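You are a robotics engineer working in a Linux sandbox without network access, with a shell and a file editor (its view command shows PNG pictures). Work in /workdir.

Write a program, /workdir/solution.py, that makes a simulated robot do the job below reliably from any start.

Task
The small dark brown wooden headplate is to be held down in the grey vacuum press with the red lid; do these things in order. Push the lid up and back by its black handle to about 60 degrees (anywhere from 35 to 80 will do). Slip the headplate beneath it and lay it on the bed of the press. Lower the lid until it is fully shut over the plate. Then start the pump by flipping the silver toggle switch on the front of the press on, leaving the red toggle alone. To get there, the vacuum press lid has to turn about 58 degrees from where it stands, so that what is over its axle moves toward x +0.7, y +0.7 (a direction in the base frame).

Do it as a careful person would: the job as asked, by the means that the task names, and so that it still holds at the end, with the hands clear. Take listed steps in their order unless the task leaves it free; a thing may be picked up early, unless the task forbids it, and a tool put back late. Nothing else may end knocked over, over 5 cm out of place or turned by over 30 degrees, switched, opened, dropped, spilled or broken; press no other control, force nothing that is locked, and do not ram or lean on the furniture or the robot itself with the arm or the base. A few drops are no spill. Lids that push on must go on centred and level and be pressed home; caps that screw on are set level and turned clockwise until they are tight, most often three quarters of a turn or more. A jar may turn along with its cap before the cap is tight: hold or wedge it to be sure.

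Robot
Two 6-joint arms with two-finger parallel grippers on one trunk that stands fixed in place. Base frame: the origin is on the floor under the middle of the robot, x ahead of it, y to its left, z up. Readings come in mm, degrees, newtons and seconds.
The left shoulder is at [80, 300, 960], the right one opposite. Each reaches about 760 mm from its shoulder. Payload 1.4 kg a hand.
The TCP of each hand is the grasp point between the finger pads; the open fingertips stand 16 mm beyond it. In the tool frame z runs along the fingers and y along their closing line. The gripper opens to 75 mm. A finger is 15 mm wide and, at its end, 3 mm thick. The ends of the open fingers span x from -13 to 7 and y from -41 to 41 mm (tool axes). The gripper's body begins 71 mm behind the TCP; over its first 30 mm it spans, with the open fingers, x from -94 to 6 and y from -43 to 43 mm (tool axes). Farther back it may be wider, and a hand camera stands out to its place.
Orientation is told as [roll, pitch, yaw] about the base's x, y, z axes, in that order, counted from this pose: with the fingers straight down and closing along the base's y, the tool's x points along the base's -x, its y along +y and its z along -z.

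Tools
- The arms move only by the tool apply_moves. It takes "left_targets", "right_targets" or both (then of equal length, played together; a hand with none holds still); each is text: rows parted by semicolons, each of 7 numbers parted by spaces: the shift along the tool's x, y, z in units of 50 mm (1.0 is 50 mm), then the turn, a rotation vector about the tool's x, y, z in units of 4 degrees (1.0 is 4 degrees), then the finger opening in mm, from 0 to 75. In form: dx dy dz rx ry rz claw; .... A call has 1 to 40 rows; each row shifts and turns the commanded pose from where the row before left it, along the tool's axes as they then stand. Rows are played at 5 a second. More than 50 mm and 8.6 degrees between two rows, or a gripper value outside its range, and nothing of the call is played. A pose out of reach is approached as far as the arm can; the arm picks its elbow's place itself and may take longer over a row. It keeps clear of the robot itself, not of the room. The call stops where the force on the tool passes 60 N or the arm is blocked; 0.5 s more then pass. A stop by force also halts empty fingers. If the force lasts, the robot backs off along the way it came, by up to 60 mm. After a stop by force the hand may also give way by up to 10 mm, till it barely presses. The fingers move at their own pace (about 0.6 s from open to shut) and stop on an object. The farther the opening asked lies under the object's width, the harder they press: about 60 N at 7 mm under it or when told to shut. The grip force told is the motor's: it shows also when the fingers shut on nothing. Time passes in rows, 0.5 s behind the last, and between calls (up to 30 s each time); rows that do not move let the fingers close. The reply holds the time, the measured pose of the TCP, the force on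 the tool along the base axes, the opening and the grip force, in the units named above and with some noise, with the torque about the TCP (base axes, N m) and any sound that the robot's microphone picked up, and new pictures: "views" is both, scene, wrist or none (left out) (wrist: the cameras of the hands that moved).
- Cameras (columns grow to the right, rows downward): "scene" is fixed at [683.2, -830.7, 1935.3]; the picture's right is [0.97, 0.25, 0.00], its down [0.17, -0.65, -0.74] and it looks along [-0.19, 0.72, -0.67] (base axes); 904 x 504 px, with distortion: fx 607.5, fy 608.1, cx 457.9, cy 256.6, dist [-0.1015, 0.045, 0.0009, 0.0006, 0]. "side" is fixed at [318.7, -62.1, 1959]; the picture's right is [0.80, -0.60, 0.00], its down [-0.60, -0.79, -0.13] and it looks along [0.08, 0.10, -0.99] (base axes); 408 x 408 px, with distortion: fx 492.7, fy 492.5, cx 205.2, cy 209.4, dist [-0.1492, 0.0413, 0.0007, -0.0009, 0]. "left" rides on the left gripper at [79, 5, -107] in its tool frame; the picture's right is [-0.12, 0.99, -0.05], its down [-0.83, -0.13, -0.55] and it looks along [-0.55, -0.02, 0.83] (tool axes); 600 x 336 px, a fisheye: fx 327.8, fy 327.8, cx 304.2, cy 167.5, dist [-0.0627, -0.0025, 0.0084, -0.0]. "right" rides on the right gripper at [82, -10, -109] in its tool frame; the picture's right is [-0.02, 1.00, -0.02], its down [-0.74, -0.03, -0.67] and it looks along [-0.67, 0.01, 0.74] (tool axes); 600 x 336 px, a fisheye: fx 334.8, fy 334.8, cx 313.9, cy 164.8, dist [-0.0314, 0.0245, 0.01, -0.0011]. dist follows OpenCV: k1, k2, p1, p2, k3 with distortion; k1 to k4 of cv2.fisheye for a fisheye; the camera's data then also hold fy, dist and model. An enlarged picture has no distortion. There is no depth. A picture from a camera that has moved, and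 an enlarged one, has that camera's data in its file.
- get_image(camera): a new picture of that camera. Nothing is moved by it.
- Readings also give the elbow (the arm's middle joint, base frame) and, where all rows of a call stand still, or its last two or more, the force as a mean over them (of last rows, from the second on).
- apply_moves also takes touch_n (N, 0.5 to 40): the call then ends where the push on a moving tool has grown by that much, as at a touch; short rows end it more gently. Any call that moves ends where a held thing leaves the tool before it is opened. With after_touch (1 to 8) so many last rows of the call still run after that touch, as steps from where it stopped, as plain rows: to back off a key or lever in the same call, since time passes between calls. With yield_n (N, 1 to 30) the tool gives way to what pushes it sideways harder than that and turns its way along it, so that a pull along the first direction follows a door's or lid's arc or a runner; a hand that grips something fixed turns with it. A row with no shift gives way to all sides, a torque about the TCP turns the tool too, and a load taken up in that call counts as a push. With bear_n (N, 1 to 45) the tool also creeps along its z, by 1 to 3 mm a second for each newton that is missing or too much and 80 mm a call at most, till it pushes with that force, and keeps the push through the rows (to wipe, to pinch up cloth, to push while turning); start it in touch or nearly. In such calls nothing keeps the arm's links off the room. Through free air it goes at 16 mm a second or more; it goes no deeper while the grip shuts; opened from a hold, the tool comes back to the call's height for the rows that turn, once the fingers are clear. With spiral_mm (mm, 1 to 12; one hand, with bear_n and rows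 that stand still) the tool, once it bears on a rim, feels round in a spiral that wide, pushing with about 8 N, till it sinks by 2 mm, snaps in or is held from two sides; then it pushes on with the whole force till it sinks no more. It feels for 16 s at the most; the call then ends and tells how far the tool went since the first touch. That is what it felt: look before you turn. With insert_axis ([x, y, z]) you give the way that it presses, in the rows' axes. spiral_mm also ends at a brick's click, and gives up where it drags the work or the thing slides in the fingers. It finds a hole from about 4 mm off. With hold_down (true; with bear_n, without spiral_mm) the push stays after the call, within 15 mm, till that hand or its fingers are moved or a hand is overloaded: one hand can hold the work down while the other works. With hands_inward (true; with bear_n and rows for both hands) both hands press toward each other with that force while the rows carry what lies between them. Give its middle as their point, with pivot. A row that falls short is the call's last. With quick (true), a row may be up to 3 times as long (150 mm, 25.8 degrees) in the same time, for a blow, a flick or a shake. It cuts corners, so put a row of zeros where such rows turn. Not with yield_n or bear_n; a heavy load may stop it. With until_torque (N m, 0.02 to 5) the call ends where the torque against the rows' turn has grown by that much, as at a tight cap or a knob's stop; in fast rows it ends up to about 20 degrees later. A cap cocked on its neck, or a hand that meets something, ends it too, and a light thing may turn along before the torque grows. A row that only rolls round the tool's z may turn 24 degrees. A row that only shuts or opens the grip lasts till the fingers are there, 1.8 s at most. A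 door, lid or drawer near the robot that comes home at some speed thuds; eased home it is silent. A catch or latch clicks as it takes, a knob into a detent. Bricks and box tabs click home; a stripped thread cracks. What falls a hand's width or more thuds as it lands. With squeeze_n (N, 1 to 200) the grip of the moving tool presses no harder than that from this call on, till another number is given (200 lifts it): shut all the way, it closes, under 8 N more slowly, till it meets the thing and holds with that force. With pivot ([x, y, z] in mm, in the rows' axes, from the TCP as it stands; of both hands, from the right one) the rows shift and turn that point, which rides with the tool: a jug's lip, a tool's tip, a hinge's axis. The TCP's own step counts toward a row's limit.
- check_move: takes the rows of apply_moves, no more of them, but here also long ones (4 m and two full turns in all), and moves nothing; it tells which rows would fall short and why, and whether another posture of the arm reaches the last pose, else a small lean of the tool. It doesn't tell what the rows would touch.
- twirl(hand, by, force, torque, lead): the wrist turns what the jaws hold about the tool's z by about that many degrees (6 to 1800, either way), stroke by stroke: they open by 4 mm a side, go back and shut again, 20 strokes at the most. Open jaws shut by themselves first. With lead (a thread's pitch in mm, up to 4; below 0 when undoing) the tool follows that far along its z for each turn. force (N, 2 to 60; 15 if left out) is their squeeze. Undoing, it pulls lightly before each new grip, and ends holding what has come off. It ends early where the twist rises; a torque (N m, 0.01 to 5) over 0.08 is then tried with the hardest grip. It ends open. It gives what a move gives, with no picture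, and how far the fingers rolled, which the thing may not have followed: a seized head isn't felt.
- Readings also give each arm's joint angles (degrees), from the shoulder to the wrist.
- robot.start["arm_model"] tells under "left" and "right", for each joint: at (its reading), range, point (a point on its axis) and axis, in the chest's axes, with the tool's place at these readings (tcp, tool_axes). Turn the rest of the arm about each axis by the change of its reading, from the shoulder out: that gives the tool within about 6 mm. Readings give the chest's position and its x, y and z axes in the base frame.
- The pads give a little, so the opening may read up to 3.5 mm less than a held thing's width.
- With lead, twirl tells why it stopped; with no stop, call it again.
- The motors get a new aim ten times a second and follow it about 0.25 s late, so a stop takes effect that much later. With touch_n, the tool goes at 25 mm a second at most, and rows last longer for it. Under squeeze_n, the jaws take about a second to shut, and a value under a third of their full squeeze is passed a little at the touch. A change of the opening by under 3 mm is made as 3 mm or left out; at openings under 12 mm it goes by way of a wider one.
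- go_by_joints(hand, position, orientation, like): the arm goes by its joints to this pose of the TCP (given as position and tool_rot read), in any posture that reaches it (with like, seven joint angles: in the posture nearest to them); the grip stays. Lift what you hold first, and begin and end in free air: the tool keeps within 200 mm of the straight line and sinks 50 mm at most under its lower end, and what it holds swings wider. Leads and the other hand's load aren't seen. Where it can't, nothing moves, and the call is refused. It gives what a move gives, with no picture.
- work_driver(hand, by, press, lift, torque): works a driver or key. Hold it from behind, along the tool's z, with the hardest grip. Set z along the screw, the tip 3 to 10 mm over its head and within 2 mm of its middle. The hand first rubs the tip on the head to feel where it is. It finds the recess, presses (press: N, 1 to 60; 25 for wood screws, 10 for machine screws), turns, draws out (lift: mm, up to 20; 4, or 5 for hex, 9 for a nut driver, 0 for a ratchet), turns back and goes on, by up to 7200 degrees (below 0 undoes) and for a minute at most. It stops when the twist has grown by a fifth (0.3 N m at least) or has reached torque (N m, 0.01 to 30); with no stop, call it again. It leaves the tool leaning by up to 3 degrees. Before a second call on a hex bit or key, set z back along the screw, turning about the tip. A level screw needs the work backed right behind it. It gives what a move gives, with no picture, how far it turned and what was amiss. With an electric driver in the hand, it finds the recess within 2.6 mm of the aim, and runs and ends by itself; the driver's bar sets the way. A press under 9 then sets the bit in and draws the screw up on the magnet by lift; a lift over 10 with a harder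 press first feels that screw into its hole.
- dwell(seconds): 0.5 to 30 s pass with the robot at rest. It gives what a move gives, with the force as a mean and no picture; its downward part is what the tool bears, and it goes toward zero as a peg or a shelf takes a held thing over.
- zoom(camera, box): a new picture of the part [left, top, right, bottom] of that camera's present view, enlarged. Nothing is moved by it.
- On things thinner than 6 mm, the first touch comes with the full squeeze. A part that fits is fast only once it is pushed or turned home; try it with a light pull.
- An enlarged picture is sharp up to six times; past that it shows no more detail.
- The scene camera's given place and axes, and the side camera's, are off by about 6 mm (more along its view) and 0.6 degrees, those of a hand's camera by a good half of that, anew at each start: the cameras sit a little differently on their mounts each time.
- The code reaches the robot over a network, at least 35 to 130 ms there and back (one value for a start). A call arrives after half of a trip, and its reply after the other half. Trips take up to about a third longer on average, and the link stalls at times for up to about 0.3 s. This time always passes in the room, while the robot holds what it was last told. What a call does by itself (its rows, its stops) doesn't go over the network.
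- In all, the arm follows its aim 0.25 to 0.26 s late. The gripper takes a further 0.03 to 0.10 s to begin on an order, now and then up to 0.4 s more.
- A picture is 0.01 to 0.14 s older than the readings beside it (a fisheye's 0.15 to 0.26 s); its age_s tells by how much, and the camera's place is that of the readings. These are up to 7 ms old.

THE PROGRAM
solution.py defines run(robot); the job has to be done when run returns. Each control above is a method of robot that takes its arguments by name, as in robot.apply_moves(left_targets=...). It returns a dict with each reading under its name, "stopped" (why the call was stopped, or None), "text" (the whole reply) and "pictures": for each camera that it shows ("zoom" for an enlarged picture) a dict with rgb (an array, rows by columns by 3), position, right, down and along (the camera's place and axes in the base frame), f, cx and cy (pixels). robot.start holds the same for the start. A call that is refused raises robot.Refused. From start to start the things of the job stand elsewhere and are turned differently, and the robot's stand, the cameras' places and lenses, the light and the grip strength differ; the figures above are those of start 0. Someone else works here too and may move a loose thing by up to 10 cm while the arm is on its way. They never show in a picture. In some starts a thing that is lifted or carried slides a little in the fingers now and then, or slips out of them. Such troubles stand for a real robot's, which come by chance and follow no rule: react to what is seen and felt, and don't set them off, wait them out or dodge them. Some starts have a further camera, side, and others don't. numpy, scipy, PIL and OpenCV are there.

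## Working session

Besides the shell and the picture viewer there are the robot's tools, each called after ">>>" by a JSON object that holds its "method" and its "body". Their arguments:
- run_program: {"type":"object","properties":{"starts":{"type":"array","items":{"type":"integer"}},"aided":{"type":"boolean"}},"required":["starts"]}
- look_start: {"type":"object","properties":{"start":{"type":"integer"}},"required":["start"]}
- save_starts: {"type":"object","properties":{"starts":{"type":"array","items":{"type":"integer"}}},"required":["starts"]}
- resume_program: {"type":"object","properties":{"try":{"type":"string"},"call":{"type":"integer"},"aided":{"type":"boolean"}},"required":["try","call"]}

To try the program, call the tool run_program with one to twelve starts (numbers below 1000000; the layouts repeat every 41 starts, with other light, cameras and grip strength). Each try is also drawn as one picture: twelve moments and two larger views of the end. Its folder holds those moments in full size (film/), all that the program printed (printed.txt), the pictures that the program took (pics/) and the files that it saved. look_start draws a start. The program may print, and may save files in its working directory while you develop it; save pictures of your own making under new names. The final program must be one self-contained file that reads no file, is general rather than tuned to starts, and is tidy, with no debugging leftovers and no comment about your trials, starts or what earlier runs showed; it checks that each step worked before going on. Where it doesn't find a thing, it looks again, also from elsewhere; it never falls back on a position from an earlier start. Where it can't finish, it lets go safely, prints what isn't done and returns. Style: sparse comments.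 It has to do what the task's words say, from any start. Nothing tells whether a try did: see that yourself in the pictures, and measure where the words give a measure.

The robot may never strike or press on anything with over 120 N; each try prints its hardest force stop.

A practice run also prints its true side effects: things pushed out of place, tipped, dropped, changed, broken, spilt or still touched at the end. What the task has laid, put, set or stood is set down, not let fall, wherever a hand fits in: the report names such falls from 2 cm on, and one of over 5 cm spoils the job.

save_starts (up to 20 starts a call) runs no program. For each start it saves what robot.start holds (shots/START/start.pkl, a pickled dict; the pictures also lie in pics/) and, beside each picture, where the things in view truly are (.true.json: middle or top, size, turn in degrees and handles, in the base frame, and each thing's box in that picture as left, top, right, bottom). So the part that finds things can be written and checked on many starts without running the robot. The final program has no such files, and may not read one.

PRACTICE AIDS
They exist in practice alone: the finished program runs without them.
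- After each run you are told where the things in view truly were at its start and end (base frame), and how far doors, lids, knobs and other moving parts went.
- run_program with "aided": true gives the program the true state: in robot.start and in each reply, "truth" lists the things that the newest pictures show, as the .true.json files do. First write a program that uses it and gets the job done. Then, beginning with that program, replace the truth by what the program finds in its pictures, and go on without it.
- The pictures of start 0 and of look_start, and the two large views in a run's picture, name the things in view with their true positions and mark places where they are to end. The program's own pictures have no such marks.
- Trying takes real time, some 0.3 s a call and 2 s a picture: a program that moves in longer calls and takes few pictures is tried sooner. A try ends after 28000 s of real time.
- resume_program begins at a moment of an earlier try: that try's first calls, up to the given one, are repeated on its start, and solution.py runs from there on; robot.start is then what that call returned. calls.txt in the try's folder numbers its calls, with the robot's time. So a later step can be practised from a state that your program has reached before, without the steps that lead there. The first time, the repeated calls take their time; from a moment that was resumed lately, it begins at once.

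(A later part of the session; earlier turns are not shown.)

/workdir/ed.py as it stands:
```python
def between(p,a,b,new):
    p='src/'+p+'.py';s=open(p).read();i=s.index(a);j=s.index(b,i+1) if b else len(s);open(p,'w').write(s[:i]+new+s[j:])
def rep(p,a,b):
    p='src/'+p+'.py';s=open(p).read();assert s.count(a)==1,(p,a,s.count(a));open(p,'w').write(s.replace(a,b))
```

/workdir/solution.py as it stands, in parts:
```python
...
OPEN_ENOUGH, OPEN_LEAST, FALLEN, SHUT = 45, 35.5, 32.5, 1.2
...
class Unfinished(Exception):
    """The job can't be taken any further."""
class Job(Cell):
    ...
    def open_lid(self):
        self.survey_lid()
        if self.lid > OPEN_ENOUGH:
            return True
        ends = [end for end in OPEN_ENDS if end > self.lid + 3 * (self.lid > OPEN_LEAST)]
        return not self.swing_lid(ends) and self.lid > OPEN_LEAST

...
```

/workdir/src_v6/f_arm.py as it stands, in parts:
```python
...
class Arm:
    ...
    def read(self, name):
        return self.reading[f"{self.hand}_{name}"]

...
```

>>> {"method": "run_program", "body": {"starts": [209,291,332,373,213,254,295,336,225,228,270,286], "aided": true}}

```text
start 209: the program ran to its end; ended at 484 s after 252 calls; force stops 0; side effects: none; picture: runs/046_start209/film.png
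truly, at the start (base frame, mm): vacuum press lid middle [768.0, 1.0, 1001.0], turned to -0.0 degrees (shut 0.0, open 95.0); walnut headplate middle [668.0, 274.0, 863.0], turned -62.0 degrees; vacuum press bed top [770.0, 2.0, 970.0], turned -51.0 degrees; vacuum press pump switch middle [573.0, 10.0, 901.0], turned to -0.0 degrees (shut 0.0, open 50.0); vacuum press vent valve middle [624.0, -52.0, 901.0], turned to -0.0 degrees (shut 0.0, open 50.0)
truly, at the end (base frame, mm): vacuum press lid middle [768.0, 1.0, 1001.0], turned to 0.0 degrees (shut 0.0, open 95.0); walnut headplate middle [741.0, 19.0, 977.0], turned 29.0 degrees; vacuum press bed top [770.0, 2.0, 970.0], turned -51.0 degrees; vacuum press pump switch middle [573.0, 10.0, 915.0], turned to 50.0 degrees (shut 0.0, open 50.0)
truly, parts that move: vacuum press lid turns from 0 (shut) to 95 (open) degrees: -0 at the start, -0 to 39.7 on the way, 0 at the end; vacuum press pump switch turns from 0 (shut) to 50 (open) degrees: -0 at the start, -0 to 50 on the way, 50 at the end; vacuum press vent valve turns from 0 (shut) to 50 (open) degrees: -0 at the start, -0 to -0 on the way, -0 at the end; vacuum press diaphragm slides from 0 (shut) to 20 (open) mm: -0 at the start, -0 to -0 on the way, -0 at the end
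Done: the headplate is in the shut press and the pump is on.

start 291: the program ran to its end; ended at 525 s after 294 calls; force stops 0; side effects: none; picture: runs/046_start291/film.png
truly, at the start (base frame, mm): vacuum press lid middle [768.0, 1.0, 1001.0], turned to -0.0 degrees (shut 0.0, open 95.0); walnut headplate middle [668.0, 274.0, 863.0], turned -62.0 degrees; vacuum press bed top [770.0, 2.0, 970.0], turned -51.0 degrees; vacuum press pump switch middle [573.0, 10.0, 901.0], turned to -0.0 degrees (shut 0.0, open 50.0); vacuum press vent valve middle [624.0, -52.0, 901.0], turned to -0.0 degrees (shut 0.0, open 50.0)
truly, at the end (base frame, mm): vacuum press lid middle [768.0, 1.0, 1001.0], turned to 0.0 degrees (shut 0.0, open 95.0); walnut headplate middle [731.0, 36.0, 977.0], turned 39.0 degrees; vacuum press bed top [770.0, 2.0, 970.0], turned -51.0 degrees; vacuum press pump switch middle [573.0, 10.0, 915.0], turned to 50.0 degrees (shut 0.0, open 50.0)
truly, parts that move: vacuum press lid turns from 0 (shut) to 95 (open) degrees: -0 at the start, -0 to 39.4 on the way, 0 at the end; vacuum press pump switch turns from 0 (shut) to 50 (open) degrees: -0 at the start, -0 to 50 on the way, 50 at the end; vacuum press vent valve turns from 0 (shut) to 50 (open) degrees: -0 at the start, -0 to -0 on the way, -0 at the end; vacuum press diaphragm slides from 0 (shut) to 20 (open) mm: -0 at the start, -0 to -0 on the way, -0 at the end
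Done: the headplate is in the shut press and the pump is on.

start 332: the program ran to its end; ended at 479 s after 250 calls; force stops 0; side effects: none; picture: runs/046_start332/film.png
truly, at the start (base frame, mm): vacuum press lid middle [768.0, 1.0, 1001.0], turned to -0.0 degrees (shut 0.0, open 95.0); walnut headplate middle [668.0, 274.0, 863.0], turned -62.0 degrees; vacuum press bed top [770.0, 2.0, 970.0], turned -51.0 degrees; vacuum press pump switch middle [573.0, 10.0, 901.0], turned to -0.0 degrees (shut 0.0, open 50.0); vacuum press vent valve middle [624.0, -52.0, 901.0], turned to -0.0 degrees (shut 0.0, open 50.0)
truly, at the end (base frame, mm): vacuum press lid middle [768.0, 1.0, 1001.0], turned to 0.0 degrees (shut 0.0, open 95.0); walnut headplate middle [741.0, 21.0, 977.0], turned 29.0 degrees; vacuum press bed top [770.0, 2.0, 970.0], turned -51.0 degrees; vacuum press pump switch middle [573.0, 10.0, 915.0], turned to 50.0 degrees (shut 0.0, open 50.0)
truly, parts that move: vacuum press lid turns from 0 (shut) to 95 (open) degrees: -0 at the start, -0 to 38.6 on the way, 0 at the end; vacuum press pump switch turns from 0 (shut) to 50 (open) degrees: -0 at the start, -0 to 50 on the way, 50 at the end; vacuum press vent valve turns from 0 (shut) to 50 (open) degrees: -0 at the start, -0 to -0 on the way, -0 at the end; vacuum press diaphragm slides from 0 (shut) to 20 (open) mm: -0 at the start, -0 to -0 on the way, -0 at the end
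Done: the headplate is in the shut press and the pump is on.

start 373: the program ran to its end; ended at 504 s after 265 calls; force stops 0; side effects: none; picture: runs/046_start373/film.png
truly, at the start (base frame, mm): vacuum press lid middle [768.0, 1.0, 1001.0], turned to -0.0 degrees (shut 0.0, open 95.0); walnut headplate middle [668.0, 274.0, 863.0], turned -62.0 degrees; vacuum press bed top [770.0, 2.0, 970.0], turned -51.0 degrees; vacuum press pump switch middle [573.0, 10.0, 901.0], turned to -0.0 degrees (shut 0.0, open 50.0); vacuum press vent valve middle [624.0, -52.0, 901.0], turned to -0.0 degrees (shut 0.0, open 50.0)
truly, at the end (base frame, mm): vacuum press lid middle [768.0, 1.0, 1001.0], turned to 0.0 degrees (shut 0.0, open 95.0); walnut headplate middle [725.0, 33.0, 977.0], turned 38.0 degrees; vacuum press bed top [770.0, 2.0, 970.0], turned -51.0 degrees; vacuum press pump switch middle [573.0, 10.0, 915.0], turned to 50.0 degrees (shut 0.0, open 50.0)
truly, parts that move: vacuum press lid turns from 0 (shut) to 95 (open) degrees: -0 at the start, -0 to 38.1 on the way, 0 at the end; vacuum press pump switch turns from 0 (shut) to 50 (open) degrees: -0 at the start, -0 to 50 on the way, 50 at the end; vacuum press vent valve turns from 0 (shut) to 50 (open) degrees: -0 at the start, -0 to -0 on the way, -0 at the end; vacuum press diaphragm slides from 0 (shut) to 20 (open) mm: -0 at the start, -0 to -0 on the way, -0 at the end
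Done: the headplate is in the shut press and the pump is on.

start 213: the program ran to its end; ended at 581 s after 325 calls; force stops 0; side effects: none; picture: runs/046_start213/film.png
truly, at the start (base frame, mm): vacuum press lid middle [808.0, 291.0, 1004.0], turned to -0.0 degrees (shut 0.0, open 95.0); walnut headplate middle [690.0, 562.0, 866.0], turned 115.0 degrees; vacuum press bed top [809.0, 293.0, 973.0], turned -44.0 degrees; vacuum press pump switch middle [613.0, 277.0, 904.0], turned to -0.0 degrees (shut 0.0, open 50.0); vacuum press vent valve middle [670.0, 221.0, 904.0], turned to -0.0 degrees (shut 0.0, open 50.0)
truly, at the end (base frame, mm): vacuum press lid middle [808.0, 291.0, 1004.0], turned to 0.0 degrees (shut 0.0, open 95.0); walnut headplate middle [753.0, 332.0, 980.0], turned -148.0 degrees; vacuum press bed top [809.0, 293.0, 973.0], turned -44.0 degrees; vacuum press pump switch middle [613.0, 277.0, 918.0], turned to 50.0 degrees (shut 0.0, open 50.0)
truly, parts that move: vacuum press lid turns from 0 (shut) to 95 (open) degrees: -0 at the start, -0 to 38.5 on the way, 0 at the end; vacuum press pump switch turns from 0 (shut) to 50 (open) degrees: -0 at the start, -0 to 50 on the way, 50 at the end; vacuum press vent valve turns from 0 (shut) to 50 (open) degrees: -0 at the start, -0 to -0 on the way, -0 at the end; vacuum press diaphragm slides from 0 (shut) to 20 (open) mm: -0 at the start, -0 to -0 on the way, -0 at the end
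Trying again: the headplate is not seen where it was.
Done: the headplate is in the shut press and the pump is on.

start 254: the program ran to its end; ended at 465 s after 264 calls; force stops 0; side effects: none; picture: runs/046_start254/film.png
truly, at the start (base frame, mm): vacuum press lid middle [808.0, 291.0, 1004.0], turned to -0.0 degrees (shut 0.0, open 95.0); walnut headplate middle [690.0, 562.0, 866.0], turned 115.0 degrees; vacuum press bed top [809.0, 293.0, 973.0], turned -44.0 degrees; vacuum press pump switch middle [613.0, 277.0, 904.0], turned to -0.0 degrees (shut 0.0, open 50.0); vacuum press vent valve middle [670.0, 221.0, 904.0], turned to -0.0 degrees (shut 0.0, open 50.0); vacuum press diaphragm middle [809.0, 293.0, 998.0], slid to -0.0 (shut 0.0, open 20.0)
truly, at the end (base frame, mm): vacuum press lid middle [808.0, 291.0, 1004.0], turned to 0.0 degrees (shut 0.0, open 95.0); walnut headplate middle [745.0, 354.0, 980.0], turned -134.0 degrees; vacuum press bed top [809.0, 293.0, 973.0], turned -44.0 degrees; vacuum press pump switch middle [613.0, 277.0, 918.0], turned to 50.0 degrees (shut 0.0, open 50.0)
truly, parts that move: vacuum press lid turns from 0 (shut) to 95 (open) degrees: -0 at the start, -0 to 36.8 on the way, 0 at the end; vacuum press pump switch turns from 0 (shut) to 50 (open) degrees: -0 at the start, -0 to 50 on the way, 50 at the end; vacuum press vent valve turns from 0 (shut) to 50 (open) degrees: -0 at the start, -0 to -0 on the way, -0 at the end; vacuum press diaphragm slides from 0 (shut) to 20 (open) mm: -0 at the start, -0 to 8.5 on the way, 8.5 at the end
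Trying again: the left hand slipped off.
Trying again: the lid has moved.
Done: the headplate is in the shut press and the pump is on.

start 295: the program ran to its end; ended at 626 s after 381 calls; force stops 0; side effects: none; picture: runs/046_start295/film.png
truly, at the start (base frame, mm): vacuum press lid middle [808.0, 291.0, 1004.0], turned to -0.0 degrees (shut 0.0, open 95.0); walnut headplate middle [690.0, 562.0, 866.0], turned 115.0 degrees; vacuum press bed top [809.0, 293.0, 973.0], turned -44.0 degrees; vacuum press pump switch middle [613.0, 277.0, 904.0], turned to -0.0 degrees (shut 0.0, open 50.0); vacuum press vent valve middle [670.0, 221.0, 904.0], turned to -0.0 degrees (shut 0.0, open 50.0)
truly, at the end (base frame, mm): vacuum press lid middle [808.0, 291.0, 1004.0], turned to 0.0 degrees (shut 0.0, open 95.0); walnut headplate middle [764.0, 332.0, 980.0], turned -142.0 degrees; vacuum press bed top [809.0, 293.0, 973.0], turned -44.0 degrees; vacuum press pump switch middle [613.0, 277.0, 918.0], turned to 50.0 degrees (shut 0.0, open 50.0)
truly, parts that move: vacuum press lid turns from 0 (shut) to 95 (open) degrees: -0 at the start, -0 to 38.1 on the way, 0 at the end; vacuum press pump switch turns from 0 (shut) to 50 (open) degrees: -0 at the start, -0 to 50 on the way, 50 at the end; vacuum press vent valve turns from 0 (shut) to 50 (open) degrees: -0 at the start, -0 to -0 on the way, -0 at the end; vacuum press diaphragm slides from 0 (shut) to 20 (open) mm: -0 at the start, -0 to -0 on the way, -0 at the end
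Trying again: the left hand slipped off.
Done: the headplate is in the shut press and the pump is on.

start 336: the program ran to its end; ended at 607 s after 358 calls; force stops 0; side effects: none; picture: runs/046_start336/film.png
truly, at the start (base frame, mm): vacuum press lid middle [808.0, 291.0, 1004.0], turned to -0.0 degrees (shut 0.0, open 95.0); walnut headplate middle [690.0, 562.0, 866.0], turned 115.0 degrees; vacuum press bed top [809.0, 293.0, 973.0], turned -44.0 degrees; vacuum press pump switch middle [613.0, 277.0, 904.0], turned to -0.0 degrees (shut 0.0, open 50.0); vacuum press vent valve middle [670.0, 221.0, 904.0], turned to -0.0 degrees (shut 0.0, open 50.0); vacuum press diaphragm middle [809.0, 293.0, 998.0], slid to -0.0 (shut 0.0, open 20.0)
truly, at the end (base frame, mm): vacuum press lid middle [808.0, 291.0, 1004.0], turned to 0.0 degrees (shut 0.0, open 95.0); walnut headplate middle [748.0, 336.0, 980.0], turned 37.0 degrees; vacuum press bed top [809.0, 293.0, 973.0], turned -44.0 degrees; vacuum press pump switch middle [613.0, 277.0, 918.0], turned to 50.0 degrees (shut 0.0, open 50.0)
truly, parts that move: vacuum press lid turns from 0 (shut) to 95 (open) degrees: -0 at the start, -0 to 38.2 on the way, 0 at the end; vacuum press pump switch turns from 0 (shut) to 50 (open) degrees: -0 at the start, -0 to 50 on the way, 50 at the end; vacuum press vent valve turns from 0 (shut) to 50 (open) degrees: -0 at the start, -0 to -0 on the way, -0 at the end; vacuum press diaphragm slides from 0 (shut) to 20 (open) mm: -0 at the start, -0 to 8.5 on the way, 8.5 at the end
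Trying again: the headplate slipped.
Done: the headplate is in the shut press and the pump is on.

start 225: the program ran to its end; ended at 340 s after 190 calls; force stops 0; side effects: none; picture: runs/046_start225/film.png
truly, at the start (base frame, mm): vacuum press lid middle [726.0, -267.0, 1000.0], turned to -0.0 degrees (shut 0.0, open 95.0); walnut headplate middle [627.0, 20.0, 862.0], turned 12.0 degrees; vacuum press bed top [728.0, -267.0, 969.0], turned -86.0 degrees; vacuum press pump switch middle [571.0, -148.0, 900.0], turned to -0.0 degrees (shut 0.0, open 50.0); vacuum press vent valve middle [577.0, -228.0, 900.0], turned to -0.0 degrees (shut 0.0, open 50.0); vacuum press diaphragm middle [728.0, -267.0, 994.0], slid to -0.0 (shut 0.0, open 20.0)
truly, at the end (base frame, mm): vacuum press lid middle [726.0, -267.0, 1000.0], turned to 0.0 degrees (shut 0.0, open 95.0); walnut headplate middle [729.0, -267.0, 976.0], turned 5.0 degrees; vacuum press bed top [728.0, -267.0, 969.0], turned -86.0 degrees; vacuum press pump switch middle [571.0, -148.0, 915.0], turned to 50.0 degrees (shut 0.0, open 50.0); vacuum press vent valve middle [577.0, -228.0, 900.0], turned to -0.0 degrees (shut 0.0, open 50.0)
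truly, parts that move: vacuum press lid turns from 0 (shut) to 95 (open) degrees: -0 at the start, -0 to 49.7 on the way, 0 at the end; vacuum press pump switch turns from 0 (shut) to 50 (open) degrees: -0 at the start, -0 to 50 on the way, 50 at the end; vacuum press vent valve turns from 0 (shut) to 50 (open) degrees: -0 at the start, -0 to -0 on the way, -0 at the end; vacuum press diaphragm slides from 0 (shut) to 20 (open) mm: -0 at the start, -0 to 8.5 on the way, 8.5 at the end
Done: the headplate is in the shut press and the pump is on.

start 228: the program ran to its end; ended at 442 s after 257 calls; force stops 0; side effects: none; picture: runs/046_start228/film.png
truly, at the start (base frame, mm): vacuum press lid middle [694.0, -200.0, 1009.0], turned to -0.0 degrees (shut 0.0, open 95.0); walnut headplate middle [677.0, 112.0, 871.0], turned 14.0 degrees; vacuum press bed top [696.0, -200.0, 978.0], turned -84.0 degrees; vacuum press pump switch middle [534.0, -87.0, 908.0], turned to -0.0 degrees (shut 0.0, open 50.0); vacuum press vent valve middle [543.0, -167.0, 908.0], turned to -0.0 degrees (shut 0.0, open 50.0)
truly, at the end (base frame, mm): vacuum press lid middle [694.0, -200.0, 1009.0], turned to 0.0 degrees (shut 0.0, open 95.0); walnut headplate middle [703.0, -199.0, 985.0], turned 7.0 degrees; vacuum press bed top [696.0, -200.0, 978.0], turned -84.0 degrees; vacuum press pump switch middle [534.0, -87.0, 923.0], turned to 50.0 degrees (shut 0.0, open 50.0); vacuum press vent valve middle [543.0, -167.0, 908.0], turned to -0.0 degrees (shut 0.0, open 50.0)
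truly, parts that move: vacuum press lid turns from 0 (shut) to 95 (open) degrees: -0 at the start, -0 to 49.7 on the way, 0 at the end; vacuum press pump switch turns from 0 (shut) to 50 (open) degrees: -0 at the start, -0 to 50 on the way, 50 at the end; vacuum press vent valve turns from 0 (shut) to 50 (open) degrees: -0 at the start, -0 to -0 on the way, -0 at the end; vacuum press diaphragm slides from 0 (shut) to 20 (open) mm: -0 at the start, -0 to 8.5 on the way, 8.5 at the end
Done: the headplate is in the shut press and the pump is on.

start 270: the program ran to its end; ended at 319 s after 191 calls; force stops 0; side effects: none; picture: runs/046_start270/film.png
truly, at the start (base frame, mm): vacuum press lid middle [736.0, 270.0, 1005.0], turned to -0.0 degrees (shut 0.0, open 95.0); walnut headplate middle [438.0, 359.0, 867.0], turned 33.0 degrees; vacuum press bed top [737.0, 271.0, 974.0], turned -40.0 degrees; vacuum press pump switch middle [542.0, 241.0, 904.0], turned to -0.0 degrees (shut 0.0, open 50.0); vacuum press vent valve middle [603.0, 190.0, 904.0], turned to -0.0 degrees (shut 0.0, open 50.0); vacuum press diaphragm middle [737.0, 271.0, 998.0], slid to -0.0 (shut 0.0, open 20.0)
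truly, at the end (base frame, mm): vacuum press lid middle [736.0, 270.0, 1005.0], turned to 0.0 degrees (shut 0.0, open 95.0); walnut headplate middle [733.0, 293.0, 981.0], turned 31.0 degrees; vacuum press bed top [737.0, 271.0, 974.0], turned -40.0 degrees; vacuum press pump switch middle [542.0, 241.0, 919.0], turned to 50.0 degrees (shut 0.0, open 50.0); vacuum press vent valve middle [603.0, 190.0, 904.0], turned to -0.0 degrees (shut 0.0, open 50.0)
truly, parts that move: vacuum press lid turns from 0 (shut) to 95 (open) degrees: -0 at the start, -0 to 47.4 on the way, 0 at the end; vacuum press pump switch turns from 0 (shut) to 50 (open) degrees: -0 at the start, -0 to 50 on the way, 50 at the end; vacuum press vent valve turns from 0 (shut) to 50 (open) degrees: -0 at the start, -0 to -0 on the way, -0 at the end; vacuum press diaphragm slides from 0 (shut) to 20 (open) mm: -0 at the start, -0 to 8.5 on the way, 8.5 at the end
Done: the headplate is in the shut press and the pump is on.

start 286: the program ran to its end; ended at 470 s after 252 calls; force stops 0; side effects: none; picture: runs/046_start286/film.png
truly, at the start (base frame, mm): vacuum press lid middle [736.0, -166.0, 1002.0], turned to -0.0 degrees (shut 0.0, open 95.0); walnut headplate middle [673.0, 101.0, 864.0], turned -162.0 degrees; vacuum press bed top [738.0, -166.0, 971.0], turned -84.0 degrees; vacuum press pump switch middle [578.0, -51.0, 901.0], turned to -0.0 degrees (shut 0.0, open 50.0); vacuum press vent valve middle [586.0, -130.0, 901.0], turned to -0.0 degrees (shut 0.0, open 50.0); vacuum press diaphragm middle [738.0, -166.0, 995.0], slid to -0.0 (shut 0.0, open 20.0)
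truly, at the end (base frame, mm): vacuum press lid middle [736.0, -166.0, 1002.0], turned to 0.0 degrees (shut 0.0, open 95.0); walnut headplate middle [740.0, -164.0, 978.0], turned -173.0 degrees; vacuum press bed top [738.0, -166.0, 971.0], turned -84.0 degrees; vacuum press pump switch middle [578.0, -51.0, 916.0], turned to 50.0 degrees (shut 0.0, open 50.0); vacuum press vent valve middle [586.0, -130.0, 901.0], turned to -0.0 degrees (shut 0.0, open 50.0)
truly, parts that move: vacuum press lid turns from 0 (shut) to 95 (open) degrees: -0 at the start, -0 to 47.2 on the way, 0 at the end; vacuum press pump switch turns from 0 (shut) to 50 (open) degrees: -0 at the start, -0 to 50 on the way, 50 at the end; vacuum press vent valve turns from 0 (shut) to 50 (open) degrees: -0 at the start, -0 to -0 on the way, -0 at the end; vacuum press diaphragm slides from 0 (shut) to 20 (open) mm: -0 at the start, -0 to -0 on the way, -0 at the end
Done: the headplate is in the shut press and the pump is on.
```

```bash
cd /workdir && for s in 213 254 295 336; do echo == $s; grep "stroke\|_LID\|BACK_OFF" runs/046_start$s/dbg.txt | sed 's/sw -\?0 pl.*//; s/  */ /g' | cut -c1-150; done; ./lg 046 254 48 18 | sed 's/sw -0 pl.*//'
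```

```text
== 213
 6 8.5 OPEN_LID cpu 4 [lid -0.0 
 8 8.5 stroke None
 8 8.5 stroke None
 8 8.5 stroke None
 8 8.5 stroke left [ -0.1 8. -11. -20. 90. ] [ 38. 8. 9. -50. 90.] 11.8
 15 27.1 stroke None
 15 27.1 stroke None
 15 27.1 stroke left [ -0. 8. -6. -20. 90.] [ 38. 8. 9. -50. 90.] 12.4
 58 98.2 OPEN_LID cpu 13 [lid 38.5 
 60 98.2 stroke None
197 357.3 BACK_OFF cpu 61 [lid 38.5 
241 451.2 SHUT_LID cpu 76 [lid 38.5 
243 451.2 stroke left [ 39. 16. 12. -50. 90.] [ 0. 16. 2. -20. 90.] 14.1
292 534.9 SHUT_LID cpu 78 [lid -0.0 
323 569.6 BACK_OFF cpu 82 [lid 0.0 sw 50 pl [-10.8 67. 7. ] 166]
== 254
 6 8.5 OPEN_LID cpu 5 [lid -0.0 
 8 8.5 stroke None
 8 8.5 stroke None
 8 8.5 stroke None
 8 8.5 stroke left [ 40.2 16. 12. -50. 90. ] [ 0. 16. 12. -20. 90.] 14.0
 8 8.5 stroke left [ -0. 8. -11. -20. 90.] [ 38.5 8. 9. -50. 90. ] 11.9
 15 26.7 stroke None
 15 26.7 stroke None
 15 26.7 stroke None
 15 26.7 stroke left [ -0. 8. -6. -20. 90.] [ 38. 8. 9. -50. 90.] 12.3
 59 98.7 OPEN_LID cpu 13 [lid 36.8 
 61 98.7 stroke None
 61 98.7 stroke None
187 356.6 SHUT_LID cpu 56 [lid 36.8 
189 356.6 stroke left [ 36.8 8. 12. -50. 90. ] [ 0. 8. -3. -20. 90.] 11.5
218 406.0 BACK_OFF cpu 58 [lid 26.7 
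220 408.7 SHUT_LID cpu 58 [lid 21.7 
222 408.7 stroke left [ 22.2 8. 18. -45. 90. ] [ 0. 8. 3. -25. 90.] 4.5
227 414.3 BACK_OFF cpu 59 [lid -0.0 
227 414.3 SHUT_LID cpu 59 [lid -0.0 
262 454.5 BACK_OFF cpu 62 [lid 0.0 sw 50 pl [-0.6 88. 7. ] -180]
== 295
 6 8.7 OPEN_LID cpu 5 [lid -0.0 
 8 8.7 stroke None
 8 8.7 stroke None
 8 8.7 stroke None
 8 8.7 stroke left [ -0. 8. -11. -20. 90.] [ 38. 8. 9. -50. 90.] 11.7
 15 27.2 stroke None
 15 27.2 stroke None
 15 27.2 stroke None
 15 27.2 stroke left [ -0.1 8. -6. -20. 90. ] [ 38. 8. 9. -50. 90.] 12.3
 95 130.8 OPEN_LID cpu 15 [lid 38.0 
 97 130.8 stroke None
156 253.5 BACK_OFF cpu 30 [lid 38.0 
272 477.6 SHUT_LID cpu 71 [lid 38.0 
274 477.6 stroke left [ 38.1 16. 12. -50. 90. ] [ 0. 16. 2. -20. 90.] 13.3
349 580.9 SHUT_LID cpu 76 [lid -0.0 
379 614.5 BACK_OFF cpu 80 [lid 0.0 sw 50 pl [-3.2 59.1 7. ] 172]
== 336
 6 8.5 OPEN_LID cpu 5 [lid -0.0 
 8 8.5 stroke None
 8 8.5 stroke None
 8 8.5 stroke left [ 40.7 16. 12. -50. 90. ] [ 0. 16. 12. -20. 90.] 14.2
 8 8.5 stroke left [ 0. 8. -11. -20. 90.] [ 39. 8. 9. -50. 90.] 12.0
 15 26.5 stroke None
 15 26.5 stroke None
 15 26.5 stroke left [ -0. 8. -6. -20. 90.] [ 38. 8. 9. -50. 90.] 12.3
 85 123.9 OPEN_LID cpu 16 [lid 38.2 
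 87 123.9 stroke None
195 338.5 BACK_OFF cpu 55 [lid 38.2 
279 485.9 SHUT_LID cpu 81 [lid 38.2 
281 485.9 stroke left [ 38.8 16. 12. -50. 90. ] [ 0. 16. 2. -20. 90.] 13.7
325 559.3 SHUT_LID cpu 83 [lid -0.0 
356 594.5 BACK_OFF cpu 87 [lid 0.0 sw 50 pl [-11.5 73.3 7. ] -9]
 48 79.8 push [6.3 0. 1.3] at [-78.7 20.2 162.6] off [2. -0. 2.8] F [-8.4 0.4 -2.3] 5.9 [lid 25.4 
 49 82.2 push [6. -0. 0.5] at [-70.9 20.7 172.9] off [1.5 -0.3 2.1] F [-10.6 4.3 -1.] 6.0 [lid 28.5 
 50 84.6 push [5.8 -0. -0.2] at [-63.8 21.9 181.6] off [-0.2 0.2 0.3] F [-13. 9.4 -2.7] 6.0 [lid 31.0 
 51 87.0 push [5.6 -0. -0.7] at [-56.5 22.9 190.2] off [-1.9 0.6 -0.7] F [-3. -3.3 2.9] 5.9 [lid 33.7 
 52 89.3 push [5.6 -0. -0.8] at [-50.8 23.1 195.4] off [-1.3 0.5 -1.] F [-13.3 10.8 -3.1] 5.9 [lid 35.6 
 53 91.1 push [5.7 0. -0.8] at [-49.8 23.2 196.3] off [-2.2 0.5 -1.8] F [-10.6 6.5 -1.8] 5.9 [lid 35.8 
 54 92.5 push [6.4 0. -0.1] at [-47.9 23.8 198.4] off [0.2 1.1 0.7] F [-9.7 3.8 -1.7] 5.9 [lid 36.5 
 55 94.8 push [6.3 0. -0.3] at [-46.8 24. 199.] off [-0.4 1.1 -0.5] F [-7.7 1.7 0.6] 5.9 [lid 36.7 
 56 96.3 push [0. 0. 2.] at [-49.6 21.2 200.4] off [-2.8 -2.8 1.4] F [-6. 6.9 -4.4] 5.9 [lid 36.8 
 57 97.6 out [-64.7 45. 236.7] [lid 36.8 
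 59 98.7 look left lid 36.8/0.4 ('jump', ([-0.9, -1.5, -1.5]), ([0. , 0.4, 0.2, -4.5, -1.2, -7.5])) [lid 36.8 
 59 98.7 OPEN_LID cpu 13 [lid 36.8 
 60 98.7 look side lid 36.8/0.4 [lid 36.8 
 61 98.7 look scene lid 36.8/0.4 [lid 36.8 
 61 98.7 stroke None
 61 98.7 stroke None
 61 98.7 LOAD_PLATE cpu 16 [lid 36.8 
 62 98.7 look side lid 36.8/0.4 [lid 36.8 
```

```bash
cd /workdir && for s in 254 295; do echo == $s; n=$(grep -m1 SHUT_LID runs/046_start$s/dbg.txt | awk '{print $1}'); ./lg 046 $s $n 44 | sed 's/sw -\?0 pl.*//' | grep -v "look\|settle"; done
```

```text
== 254
187 356.6 plate True (([-0.3, 89. , 7.]), -0.2) [lid 36.8 
187 356.6 SHUT_LID cpu 56 [lid 36.8 
189 356.6 stroke left [36.8 8. 12. -50. 90.] [0. 8. -3. -20. 90.] 11.5
190 362.0 grip (5.5,) 6.0
192 372.0 travel left [-66.7 42.8 225.3] [-7. 43. 40. 16. -3. 80.] [lid 36.8 
206 383.5 line [-50.1 22.1 198.2] miss [-1.2 -1.8 1.3 -0. -0.2 -0.] [lid 36.8 
207 384.4 grip (5.5,) 6.0
208 385.7 push [1.7 0. -1.] at [-49.6 21. 195.7] off [0.8 0.9 -0.3] F [-3.8 -0.6 0.8] 6.1 [lid 36.8 
209 389.8 push [3.9 -0. -3.9] at [-48.8 21.3 191.3] off [4.1 -1.3 -3.2] F [-5.5 2.7 3.9] 6.2 [lid 36.7 
210 392.0 push [4. -0. -3.8] at [-50.6 21.4 190.] off [3.6 -1. 0.3] F [2.1 -9. 8.5] 6.2 [lid 36.2 
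211 393.2 push [3.9 -0. -3.9] at [-51.4 21.2 188.9] off [2.8 -1.1 0.7] F [-0.4 -4.7 5.4] 6.2 [lid 35.8 
212 394.1 push [3.8 0. -4.] at [-51.9 21. 187.6] off [2.3 -1.3 0.4] F [-3.9 0.7 4.3] 6.2 [lid 35.8 
213 395.1 push [3.7 0. -4.1] at [-53.5 21.4 186.8] off [0.7 -1. 0.3] F [-8.4 6.6 1.] 6.2 [lid 35.3 
214 397.1 push [3.8 -0. -4.1] at [-53.8 21.1 185.6] off [2.8 -1.1 1.8] F [-5.4 3.2 2.7] 6.2 [lid 35.0 
215 398.6 push [3.3 0. -4.5] at [-55. 21. 184.3] off [0.6 -1.2 -0.2] F [-8.4 5.9 1.9] 6.2 [lid 34.7 
216 400.6 push [3.4 0. -4.4] at [-58.8 20.7 176.3] off [-0.9 -1.3 -5.4] F [-2.9 -2.6 7.7] 5.7 [lid 33.3 
217 404.0 push [4. 0. -3.8] at [-63.1 20.1 170.7] off [1.1 -1.3 -1.7] F [-2. -2.2 6.9] 5.6 [lid 31.6 
218 406.0 push [4.3 -0. -3.4] at [-70.6 20. 153.8] off [0.2 -0.9 -8.7] F [-4.4 -1.3 4.1] 5.7 [lid 26.7 
218 406.0 BACK_OFF cpu 58 [lid 26.7 
219 407.1 push [0. 0. 0.] at [-72.7 18.5 154.1] off [-2.1 -1.5 0.3] F [-5.8 8.4 -2.3] 5.9 [lid 26.2 
220 408.7 out [-87.3 34.8 142.8] [lid 21.7 
220 408.7 SHUT_LID cpu 58 [lid 21.7 
222 408.7 stroke left [22.2 8. 18. -45. 90.] [0. 8. 3. -25. 90.] 4.5
223 411.1 TEXT ['heard: thud']
223 411.1 travel left [-102.8 44. 206.6] [-11. 36. 54. 10. -11. 75.] [lid -0.0 
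224 412.2 grip (14.5,) 14.0
227 414.3 BACK_OFF cpu 59 [lid -0.0 
227 414.3 SHUT_LID cpu 59 [lid -0.0 
229 414.3 START_PUMP cpu 60 [lid -0.0 
230 417.0 grip (0,) 0.3
== 295
272 477.6 plate True (([-2.8, 60.2, 7.]), -7.3) [lid 38.0 
272 477.6 SHUT_LID cpu 71 [lid 38.0 
274 477.6 stroke left [38.1 16. 12. -50. 90.] [0. 16. 2. -20. 90.] 13.3
275 483.1 grip (5.5,) 6.5
277 493.1 travel left [-63. 55.1 236.] [-5. 42. 41. 15. -1. 80.] [lid 38.0 
289 503.4 line [-47. 30.1 201.] miss [-0.1 2.6 -2.5 0.1 0.1 -0.2] [lid 38.1 
290 504.5 push [0. 0. 2.] at [-48.7 31.6 205.5] off [-0.6 -0.3 1.6] F [3.5 -2.9 1.3] 6.5 [lid 38.1 
291 505.9 out [-64.9 52.7 240.3] [lid 38.1 
305 518.2 line [-45.9 30.1 202.] miss [0.1 5.9 -4.3 -0.6 0.1 -0.2] [lid 38.1 
306 519.4 push [0. 0. 2.] at [-45.3 32.6 219.1] off [1.9 -1. 10.8] F [4.4 -6. 1.8] 6.5 [lid 38.1 
307 520.8 out [-66.7 56.9 250.9] [lid 38.1 
316 529.9 line [-46.7 30.1 201.2] miss [-1.3 1.7 -2.1 -0.2 -0.1 0.4] [lid 38.1 
317 530.9 grip (5.5,) 6.5
318 531.7 push [1.7 0. -1.] at [-45.2 33.9 203.] off [3.1 2.5 -0.7] F [0.9 -3.7 4.] 6.5 [lid 38.1 
319 534.7 push [3.8 -0. -4.] at [-43. 33.4 197.9] off [4.6 2.6 -2.9] F [-0.7 -2.5 8.5] 6.5 [lid 38.1 
320 536.8 push [3.8 -0. -4.] at [-43.5 33.4 197.8] off [4.5 2.7 1.1] F [0.4 -3.8 7.8] 6.5 [lid 38.1 
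321 539.2 push [3.4 0. -4.4] at [-43.6 33.3 197.6] off [1.7 2.5 0.2] F [-7.9 4.5 1.8] 6.5 [lid 38.0 
322 540.4 push [2.9 0. -4.8] at [-43.5 33. 196.9] off [1.8 2.3 0.3] F [-1.4 -1. 6.6] 6.5 [lid 38.0 
323 541.6 push [2.4 -0. -5.3] at [-44. 33.1 196.9] off [1.3 2.4 1.1] F [-4.4 3.1 4.6] 6.8 [lid 38.0 
324 542.8 push [1.9 -0. -5.8] at [-44.3 32.7 195.9] off [1. 1.9 0.3] F [-2.3 -0.4 8.6] 6.8 [lid 37.9 
325 544.2 push [1.9 0. -5.9] at [-45.1 32.9 195.3] off [0.9 2.2 0.7] F [-1.1 -0.6 9.] 6.8 [lid 37.7 
326 545.2 push [1.8 0. -5.9] at [-45.2 32.6 195.1] off [1.2 2. 0.9] F [-5. 3.6 6.1] 6.8 [lid 37.6 
327 546.6 push [1.2 0. -6.5] at [-47.3 32.1 193.5] off [-0.6 1.5 -0.1] F [-6.7 6.4 4.6] 6.8 [lid 37.1 
328 549.2 push [1.5 0. -6.4] at [-50. 31.9 190.4] off [0.3 1.5 0.1] F [-3.3 1. 9.] 6.8 [lid 36.1 
329 551.7 push [1.8 0. -6.2] at [-55.9 31.5 184.8] off [-0.1 1.5 0.2] F [0.3 -2.9 7.8] 6.8 [lid 34.0 
330 553.9 push [2.2 0. -6.] at [-65.4 30.6 175.2] off [-1. 1.3 -0.] F [-3.8 -0.4 8.4] 6.8 [lid 30.7 
```

```bash
cd /workdir && grep -n "^BAR\|BAR,\|POST" src/c_model.py | head; cat > t66.py <<'E'
import re,glob,sys,numpy as np
np.set_printoptions(precision=1,suppress=True)
def v(s): return np.array(s.split(),float)
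for f in sorted(glob.glob('runs/0[345]*/dbg.txt')):
    if int(f[5:8])<int(sys.argv[1]): continue
    L=open(f).read().split('\n');shut=False;st=None;i=0
    for i,l in enumerate(L):
        if 'SHUT_LID' in l: shut=True
        if 'START_PUMP' in l: shut=False
        if not shut: continue
        m=re.search(r'stroke (\w+) \[(.*?)\]',l)
        if m: st=v(m[2]);gap=None;seen=False
        m=re.search(r'grip \((\S+),\) (\S+)',l)
        if m and st is not None and gap is None: gap=float(m[1])
        m=re.search(r'line \[(.*?)\] miss \[(.*?)\]',l)
        if m: aim,miss=v(m[1]),v(m[2])
        if 'grip (5.5' in l and 'line' in L[i-1] and gap==5.5:
            P=[];end='ok'
            for k in L[i+1:]:
                if 'BACK_OFF' in k: end='SLIP';break
                if 'SHUT_LID' in k: break
                m=re.search(r'push \[.*?\] at \[(.*?)\].*\] (\S+) +\[lid (\S+)',k)
                if m: P.append((v(m[1]),float(m[2]),float(m[3])))
            if len(P)<4: continue
            r=lambda p:np.hypot(p[0]-118,p[2]-20)
            print(f[5:-8],st,'high %.1f deep %.1f'%(miss[1]*np.sign(st[4]),miss[2]),'sink',np.array([r(aim)-r(p[0]) for p in P[:4]]),[p[1] for p in P[:5]],end)
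E
python t66.py 30
```

```text
9:BAR = np.array([-100.0, 0.0, 68.0])
10:POST = 35.0
032_start40 [ 48.2 -16.   15.   20.  -90. ] high 0.1 deep -1.7 sink [0.7 3.8 4.  3.8] [5.9, 6.2, 6.2, 6.2, 6.6] ok
039_start45 [ 39.9  16.    3.  -20.   90. ] high 1.7 deep -1.4 sink [-0.7  3.3  2.9  3. ] [6.2, 6.6, 6.6, 6.6, 6.6] ok
039_start81 [ 47.6  -8.   12.  -10.   90. ] high 1.2 deep -1.6 sink [-1.4  1.8  2.4  2.3] [5.3, 5.5, 5.7, 5.7, 5.7] ok
039_start86 [ 40.1  16.    3.  -20.   90. ] high 1.4 deep -1.3 sink [-1.8  6.   5.8  6.5] [6.3, 6.6, 6.3, 6.6, 6.6] ok
039_start90 [ 38.9  16.   12.  -50.   90. ] high 2.0 deep -0.9 sink [0.4 3.3 2.6 5.5] [6.1, 5.8, 5.8, 6.5, 6.5] ok
043_start213 [ 39.3   8.    9.  -50.   90. ] high 1.8 deep -1.9 sink [-1.2  1.5  2.   1.8] [5.9, 5.5, 5.5, 5.5, 5.5] ok
044_start250 [ 40.2  24.    3.    5.  -90. ] high 1.9 deep -1.1 sink [-0.6  3.7  3.4  3.9] [6.2, 6.7, 6.7, 6.7, 6.7] ok
044_start254 [ 39.4  16.   12.  -50.   90. ] high 1.2 deep -3.4 sink [ 0.8  5.3  5.4 10.2] [6.0, 6.4, 6.4, 3.4, 3.4] SLIP
045_start209 [ 40.2  24.    3.    5.  -90. ] high -0.7 deep -0.2 sink [1.3 3.9 4.5 4.7] [5.9, 6.4, 6.4, 6.4, 6.4] ok
046_start209 [ 39.1  16.    6.  -30.   90. ] high 1.7 deep -3.9 sink [-3.   0.2  0.6  0.7] [5.9, 5.7, 5.7, 5.5, 5.5] ok
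046_start213 [ 39.  16.  12. -50.  90.] high 0.2 deep -1.6 sink [2.9 5.7 6.2 6.6] [5.9, 6.3, 6.3, 6.3, 6.3] ok
046_start225 [ 49.8   0.   15.   10.  -90. ] high 1.5 deep -1.2 sink [2.5 5.2 5.8 6.2] [6.2, 6.5, 6.5, 6.8, 6.8] ok
046_start228 [ 49.8   0.   15.  -10.   90. ] high 0.1 deep -1.1 sink [2.5 4.8 5.2 5.3] [6.2, 6.6, 6.6, 6.6, 6.6] ok
046_start254 [ 36.8   8.   12.  -50.   90. ] high -1.8 deep 1.3 sink [2.2 5.9 5.5 5.8] [6.1, 6.2, 6.2, 6.2, 6.2] SLIP
046_start286 [ 47.4   0.   12.  -10.   90. ] high -1.3 deep 1.0 sink [2.5 4.7 5.3 5.4] [5.2, 5.6, 5.6, 5.6, 5.6] ok
046_start291 [ 39.2  16.    6.  -25.   90. ] high 1.7 deep -0.2 sink [1.6 6.1 5.9 6.4] [6.2, 6.6, 6.6, 6.6, 6.6] ok
046_start295 [ 38.1  16.   12.  -50.   90. ] high 1.7 deep -2.1 sink [-0.3  4.9  4.7  4.7] [6.5, 6.5, 6.5, 6.5, 6.5] ok
046_start332 [ 38.7  16.    6.  -25.   90. ] high -0.2 deep -0.4 sink [1.2 5.2 5.4 5.9] [5.1, 5.3, 5.3, 5.3, 5.3] ok
046_start336 [ 38.8  16.   12.  -50.   90. ] high 1.8 deep -0.8 sink [0.9 6.  5.9 6. ] [6.1, 6.5, 6.5, 6.5, 6.5] ok
046_start373 [ 38.2   8.    3.    5.  -90. ] high -2.0 deep 0.6 sink [2.2 3.8 4.2 4.4] [6.0, 6.5, 6.5, 6.3, 6.5] ok
```

```bash
cd /workdir && ./lg 046 295 138 26 | grep -v "look\|settle" | sed 's/\[lid [0-9.]* sw -0//'; python - <<'E'
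from ed import *
rep('i_job','''if end > self.lid + 3 * (self.lid > OPEN_LEAST)]''','''if end > self.lid + np.clip(1.5 * (self.lid - OPEN_LEAST), 0, 3)]''')
E
cat > src/z_short.py <<'E'
_sl=Job.swing_lid
def _swing(s,ends,*a):
    if ends and ends[0]>0 and s.lid<5: ends=[35.9]
    return _sl(s,ends,*a)
Job.swing_lid=_swing
def _stop(s): raise Unfinished('probe')
Job.load_plate=_stop
E
./mk "z_dbg z_short" && grep -n "np.clip(1.5" solution.py
```

```text
138 216.8 push [-2.9 0.5 -1.] at [136.9 242.4 -98.1] off [2.5 -6.1 -0.2] F [7.5 -3.2 2.5] 0.0  pl [105.9 271.1 -107.] 68]
139 219.2 push [-3.8 0.6 -1.] at [134.6 242. -98.1] off [-1.9 -6.2 -0.1] F [1. 1. 3.3] 0.0  pl [103. 269.7 -107.] 67]
140 222.0 push [-3.7 0.6 -1.] at [134.6 241.3 -98.1] off [2.3 -7.5 0.] F [7. -2.8 1.4] 0.0  pl [103. 269.7 -107.] 67]
141 224.2 push [-4.7 0.7 -1.] at [130.1 241. -98.5] off [-4.3 -7.5 -0.4] F [-5.4 3.7 2.9] 0.0  pl [98.8 269.8 -107.] 67]
142 228.0 push [-4. 0.6 -1.] at [128.7 240.7 -98.6] off [0.7 -8.8 -0.2] F [7.6 -3.4 1.6] 0.0  pl [98.1 269.1 -107.] 67]
143 229.2 push [-5. 0.8 -1.] at [127.4 240.5 -98.8] off [-0.6 -9. -0.3] F [8.5 -2.1 2.9] 0.0  pl [96.7 269.1 -107.] 67]
144 231.0 push [-5.2 0.8 -1.] at [125. 240.5 -98.7] off [-0.9 -9.3 -0.1] F [6.7 -1.9 2.9] 0.0  pl [95.3 269.1 -107.] 67]
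145 233.2 push [-5.2 0.8 -1.] at [121.7 241.3 -99.3] off [0.1 -9.2 -0.6] F [8.4 -2.1 2.3] 0.0  pl [91.7 269.9 -107.] 66]
146 235.0 push [-5.6 0.9 -1.] at [116.8 240.6 -99.4] off [-0.6 -10.6 -0.4] F [5.5 -2.9 1.7] 0.0  pl [86.8 269.3 -107.] 66]
147 237.4 push [-6.2 1. -1.] at [108.9 240.6 -99.6] off [-0. -11.9 -0.4] F [6.9 -1.4 4.1] 0.0  pl [79. 268.7 -107.] 66]
148 239.8 push [-6.6 1. -1.] at [93.5 240.4 -100.4] off [-0.5 -14.4 -0.9] F [7.7 -2.3 2.8] 0.0  pl [64.8 268.9 -107.] 64]
149 242.0 push [-6.8 1.1 -1.] at [73.9 241. -101.] off [-0.9 -16.8 -1.] F [7.1 -2.2 2.5] 0.0  pl [45.1 269.1 -107.] 63]
150 244.2 push [-6.9 1.1 -1.] at [54.2 243.2 -100.1] off [-1.6 -17.5 0.4] F [7.8 -3.6 2.9] 0.0  pl [26. 271.5 -107.] 63]
151 246.2 push [-6.9 1.1 -1.] at [35.1 246. -100.3] off [-1.5 -17.7 -0.] F [5.3 -1.7 2.6] 0.0  pl [7.6 274.6 -107.] 62]
152 248.0 push [-7.1 1.1 -1.] at [25. 247.7 -100.5] off [-0.9 -17.6 -0.1] F [3. 0.3 3.7] 0.0  pl [-2.2 276.2 -107.] 62]
153 249.6 push [-7.7 1.2 -1.] at [21. 248.4 -100.4] off [-0.7 -17.6 0.] F [5.7 -1.2 1.8] 0.0  pl [-6.5 276.2 -107.] 62]
154 250.4 push [-8.1 1.3 -1.] at [20.9 248.4 -100.5] off [-0.8 -17.7 -0.1] F [3.6 -1.4 3.2] 0.0  pl [-6.5 276.2 -107.] 62]
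155 251.8 push [-9.5 1.5 -1.] at [20.3 248.6 -100.8] off [-1.4 -17.5 -0.3] F [2.7 -0.1 3.7] 0.0  pl [-6.5 276.2 -107.] 62]
156 253.5 push [-11. 1.7 -1.] at [14.7 246.8 -100.8] off [-4.9 -19.6 -0.1] F [7.6 -3.8 4.4] 0.0  pl [-12.1 274.9 -107.] 62]
156 253.5 BACK_OFF cpu 30  pl [-12.1 274.9 -107.] 62]
157 255.0 push [0. 0. 0.] at [21.6 239.4 -93.] off [6.9 -7.4 7.8] F [-6.4 4.2 0.4] 0.0  pl [-12.1 274.9 -107.] 62]
158 256.4 out [28.1 238. -71.7]  pl [-12.1 274.9 -107.] 62]
158 256.4 LOAD_PLATE cpu 30  pl [-12.1 274.9 -107.] 62]
162 267.8 travel left [-386.1 408. 110.6] [-1. -30. 104. 76. -0. -1.]  pl [-12.1 274.9 -107.] 62]
1647:        ends = [end for end in OPEN_ENDS if end > self.lid + np.clip(1.5 * (self.lid - OPEN_LEAST), 0, 3)]
```

>>> {"method": "run_program", "body": {"starts": [254,332,336], "aided": true}}

```text
start 254: the program ran to its end; ended at 149 s after 95 calls; force stops 0; side effects: none; picture: runs/047_start254/film.png
truly, at the start (base frame, mm): vacuum press lid middle [808.0, 291.0, 1004.0], turned to -0.0 degrees (shut 0.0, open 95.0); walnut headplate middle [690.0, 562.0, 866.0], turned 115.0 degrees; vacuum press bed top [809.0, 293.0, 973.0], turned -44.0 degrees; vacuum press pump switch middle [613.0, 277.0, 904.0], turned to -0.0 degrees (shut 0.0, open 50.0); vacuum press vent valve middle [670.0, 221.0, 904.0], turned to -0.0 degrees (shut 0.0, open 50.0); vacuum press diaphragm middle [809.0, 293.0, 998.0], slid to -0.0 (shut 0.0, open 20.0)
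truly, at the end (base frame, mm): vacuum press lid middle [827.0, 312.0, 1080.0], turned to 37.8 degrees (shut 0.0, open 95.0); walnut headplate middle [690.0, 562.0, 866.0], turned 115.0 degrees; vacuum press bed top [809.0, 293.0, 973.0], turned -44.0 degrees; vacuum press pump switch middle [613.0, 277.0, 904.0], turned to -0.0 degrees (shut 0.0, open 50.0)
truly, parts that move: vacuum press lid turns from 0 (shut) to 95 (open) degrees: -0 at the start, -0 to 37.8 on the way, 37.8 at the end; vacuum press pump switch turns from 0 (shut) to 50 (open) degrees: -0 at the start, -0 to -0 on the way, -0 at the end; vacuum press vent valve turns from 0 (shut) to 50 (open) degrees: -0 at the start, -0 to -0 on the way, -0 at the end; vacuum press diaphragm slides from 0 (shut) to 20 (open) mm: -0 at the start, -0 to -0 on the way, -0 at the end
Not done: probe.

start 332: the program ran to its end; ended at 163 s after 95 calls; force stops 0; side effects: none; picture: runs/047_start332/film.png
truly, at the start (base frame, mm): vacuum press lid middle [768.0, 1.0, 1001.0], turned to -0.0 degrees (shut 0.0, open 95.0); walnut headplate middle [668.0, 274.0, 863.0], turned -62.0 degrees; vacuum press bed top [770.0, 2.0, 970.0], turned -51.0 degrees; vacuum press pump switch middle [573.0, 10.0, 901.0], turned to -0.0 degrees (shut 0.0, open 50.0); vacuum press vent valve middle [624.0, -52.0, 901.0], turned to -0.0 degrees (shut 0.0, open 50.0)
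truly, at the end (base frame, mm): vacuum press lid middle [792.0, 20.0, 1080.0], turned to 39.0 degrees (shut 0.0, open 95.0); walnut headplate middle [668.0, 274.0, 863.0], turned -62.0 degrees; vacuum press bed top [770.0, 2.0, 970.0], turned -51.0 degrees; vacuum press pump switch middle [573.0, 10.0, 901.0], turned to -0.0 degrees (shut 0.0, open 50.0)
truly, parts that move: vacuum press lid turns from 0 (shut) to 95 (open) degrees: -0 at the start, -0 to 39 on the way, 39 at the end; vacuum press pump switch turns from 0 (shut) to 50 (open) degrees: -0 at the start, -0 to -0 on the way, -0 at the end; vacuum press vent valve turns from 0 (shut) to 50 (open) degrees: -0 at the start, -0 to -0 on the way, -0 at the end; vacuum press diaphragm slides from 0 (shut) to 20 (open) mm: -0 at the start, -0 to -0 on the way, -0 at the end
Not done: probe.

start 336: the program ran to its end; ended at 143 s after 95 calls; force stops 0; side effects: none; picture: runs/047_start336/film.png
truly, at the start (base frame, mm): vacuum press lid middle [808.0, 291.0, 1004.0], turned to -0.0 degrees (shut 0.0, open 95.0); walnut headplate middle [690.0, 562.0, 866.0], turned 115.0 degrees; vacuum press bed top [809.0, 293.0, 973.0], turned -44.0 degrees; vacuum press pump switch middle [613.0, 277.0, 904.0], turned to -0.0 degrees (shut 0.0, open 50.0); vacuum press vent valve middle [670.0, 221.0, 904.0], turned to -0.0 degrees (shut 0.0, open 50.0); vacuum press diaphragm middle [809.0, 293.0, 998.0], slid to -0.0 (shut 0.0, open 20.0)
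truly, at the end (base frame, mm): vacuum press lid middle [826.0, 311.0, 1079.0], turned to 36.6 degrees (shut 0.0, open 95.0); walnut headplate middle [690.0, 562.0, 866.0], turned 115.0 degrees; vacuum press bed top [809.0, 293.0, 973.0], turned -44.0 degrees; vacuum press pump switch middle [613.0, 277.0, 904.0], turned to -0.0 degrees (shut 0.0, open 50.0)
truly, parts that move: vacuum press lid turns from 0 (shut) to 95 (open) degrees: -0 at the start, -0 to 36.6 on the way, 36.6 at the end; vacuum press pump switch turns from 0 (shut) to 50 (open) degrees: -0 at the start, -0 to -0 on the way, -0 at the end; vacuum press vent valve turns from 0 (shut) to 50 (open) degrees: -0 at the start, -0 to -0 on the way, -0 at the end; vacuum press diaphragm slides from 0 (shut) to 20 (open) mm: -0 at the start, -0 to -0 on the way, -0 at the end
Not done: probe.
```

```bash
cd /workdir && ./mk && python -c "import solution" && cp solution.py final_c.py && cp -r src src_v7 && wc -l solution.py && awk 'length>120' solution.py | wc -l; grep -c -i -E "truth|dbg|debug|probe|open\(|imwrite" solution.py
```

```text
1843 solution.py
0
0
```

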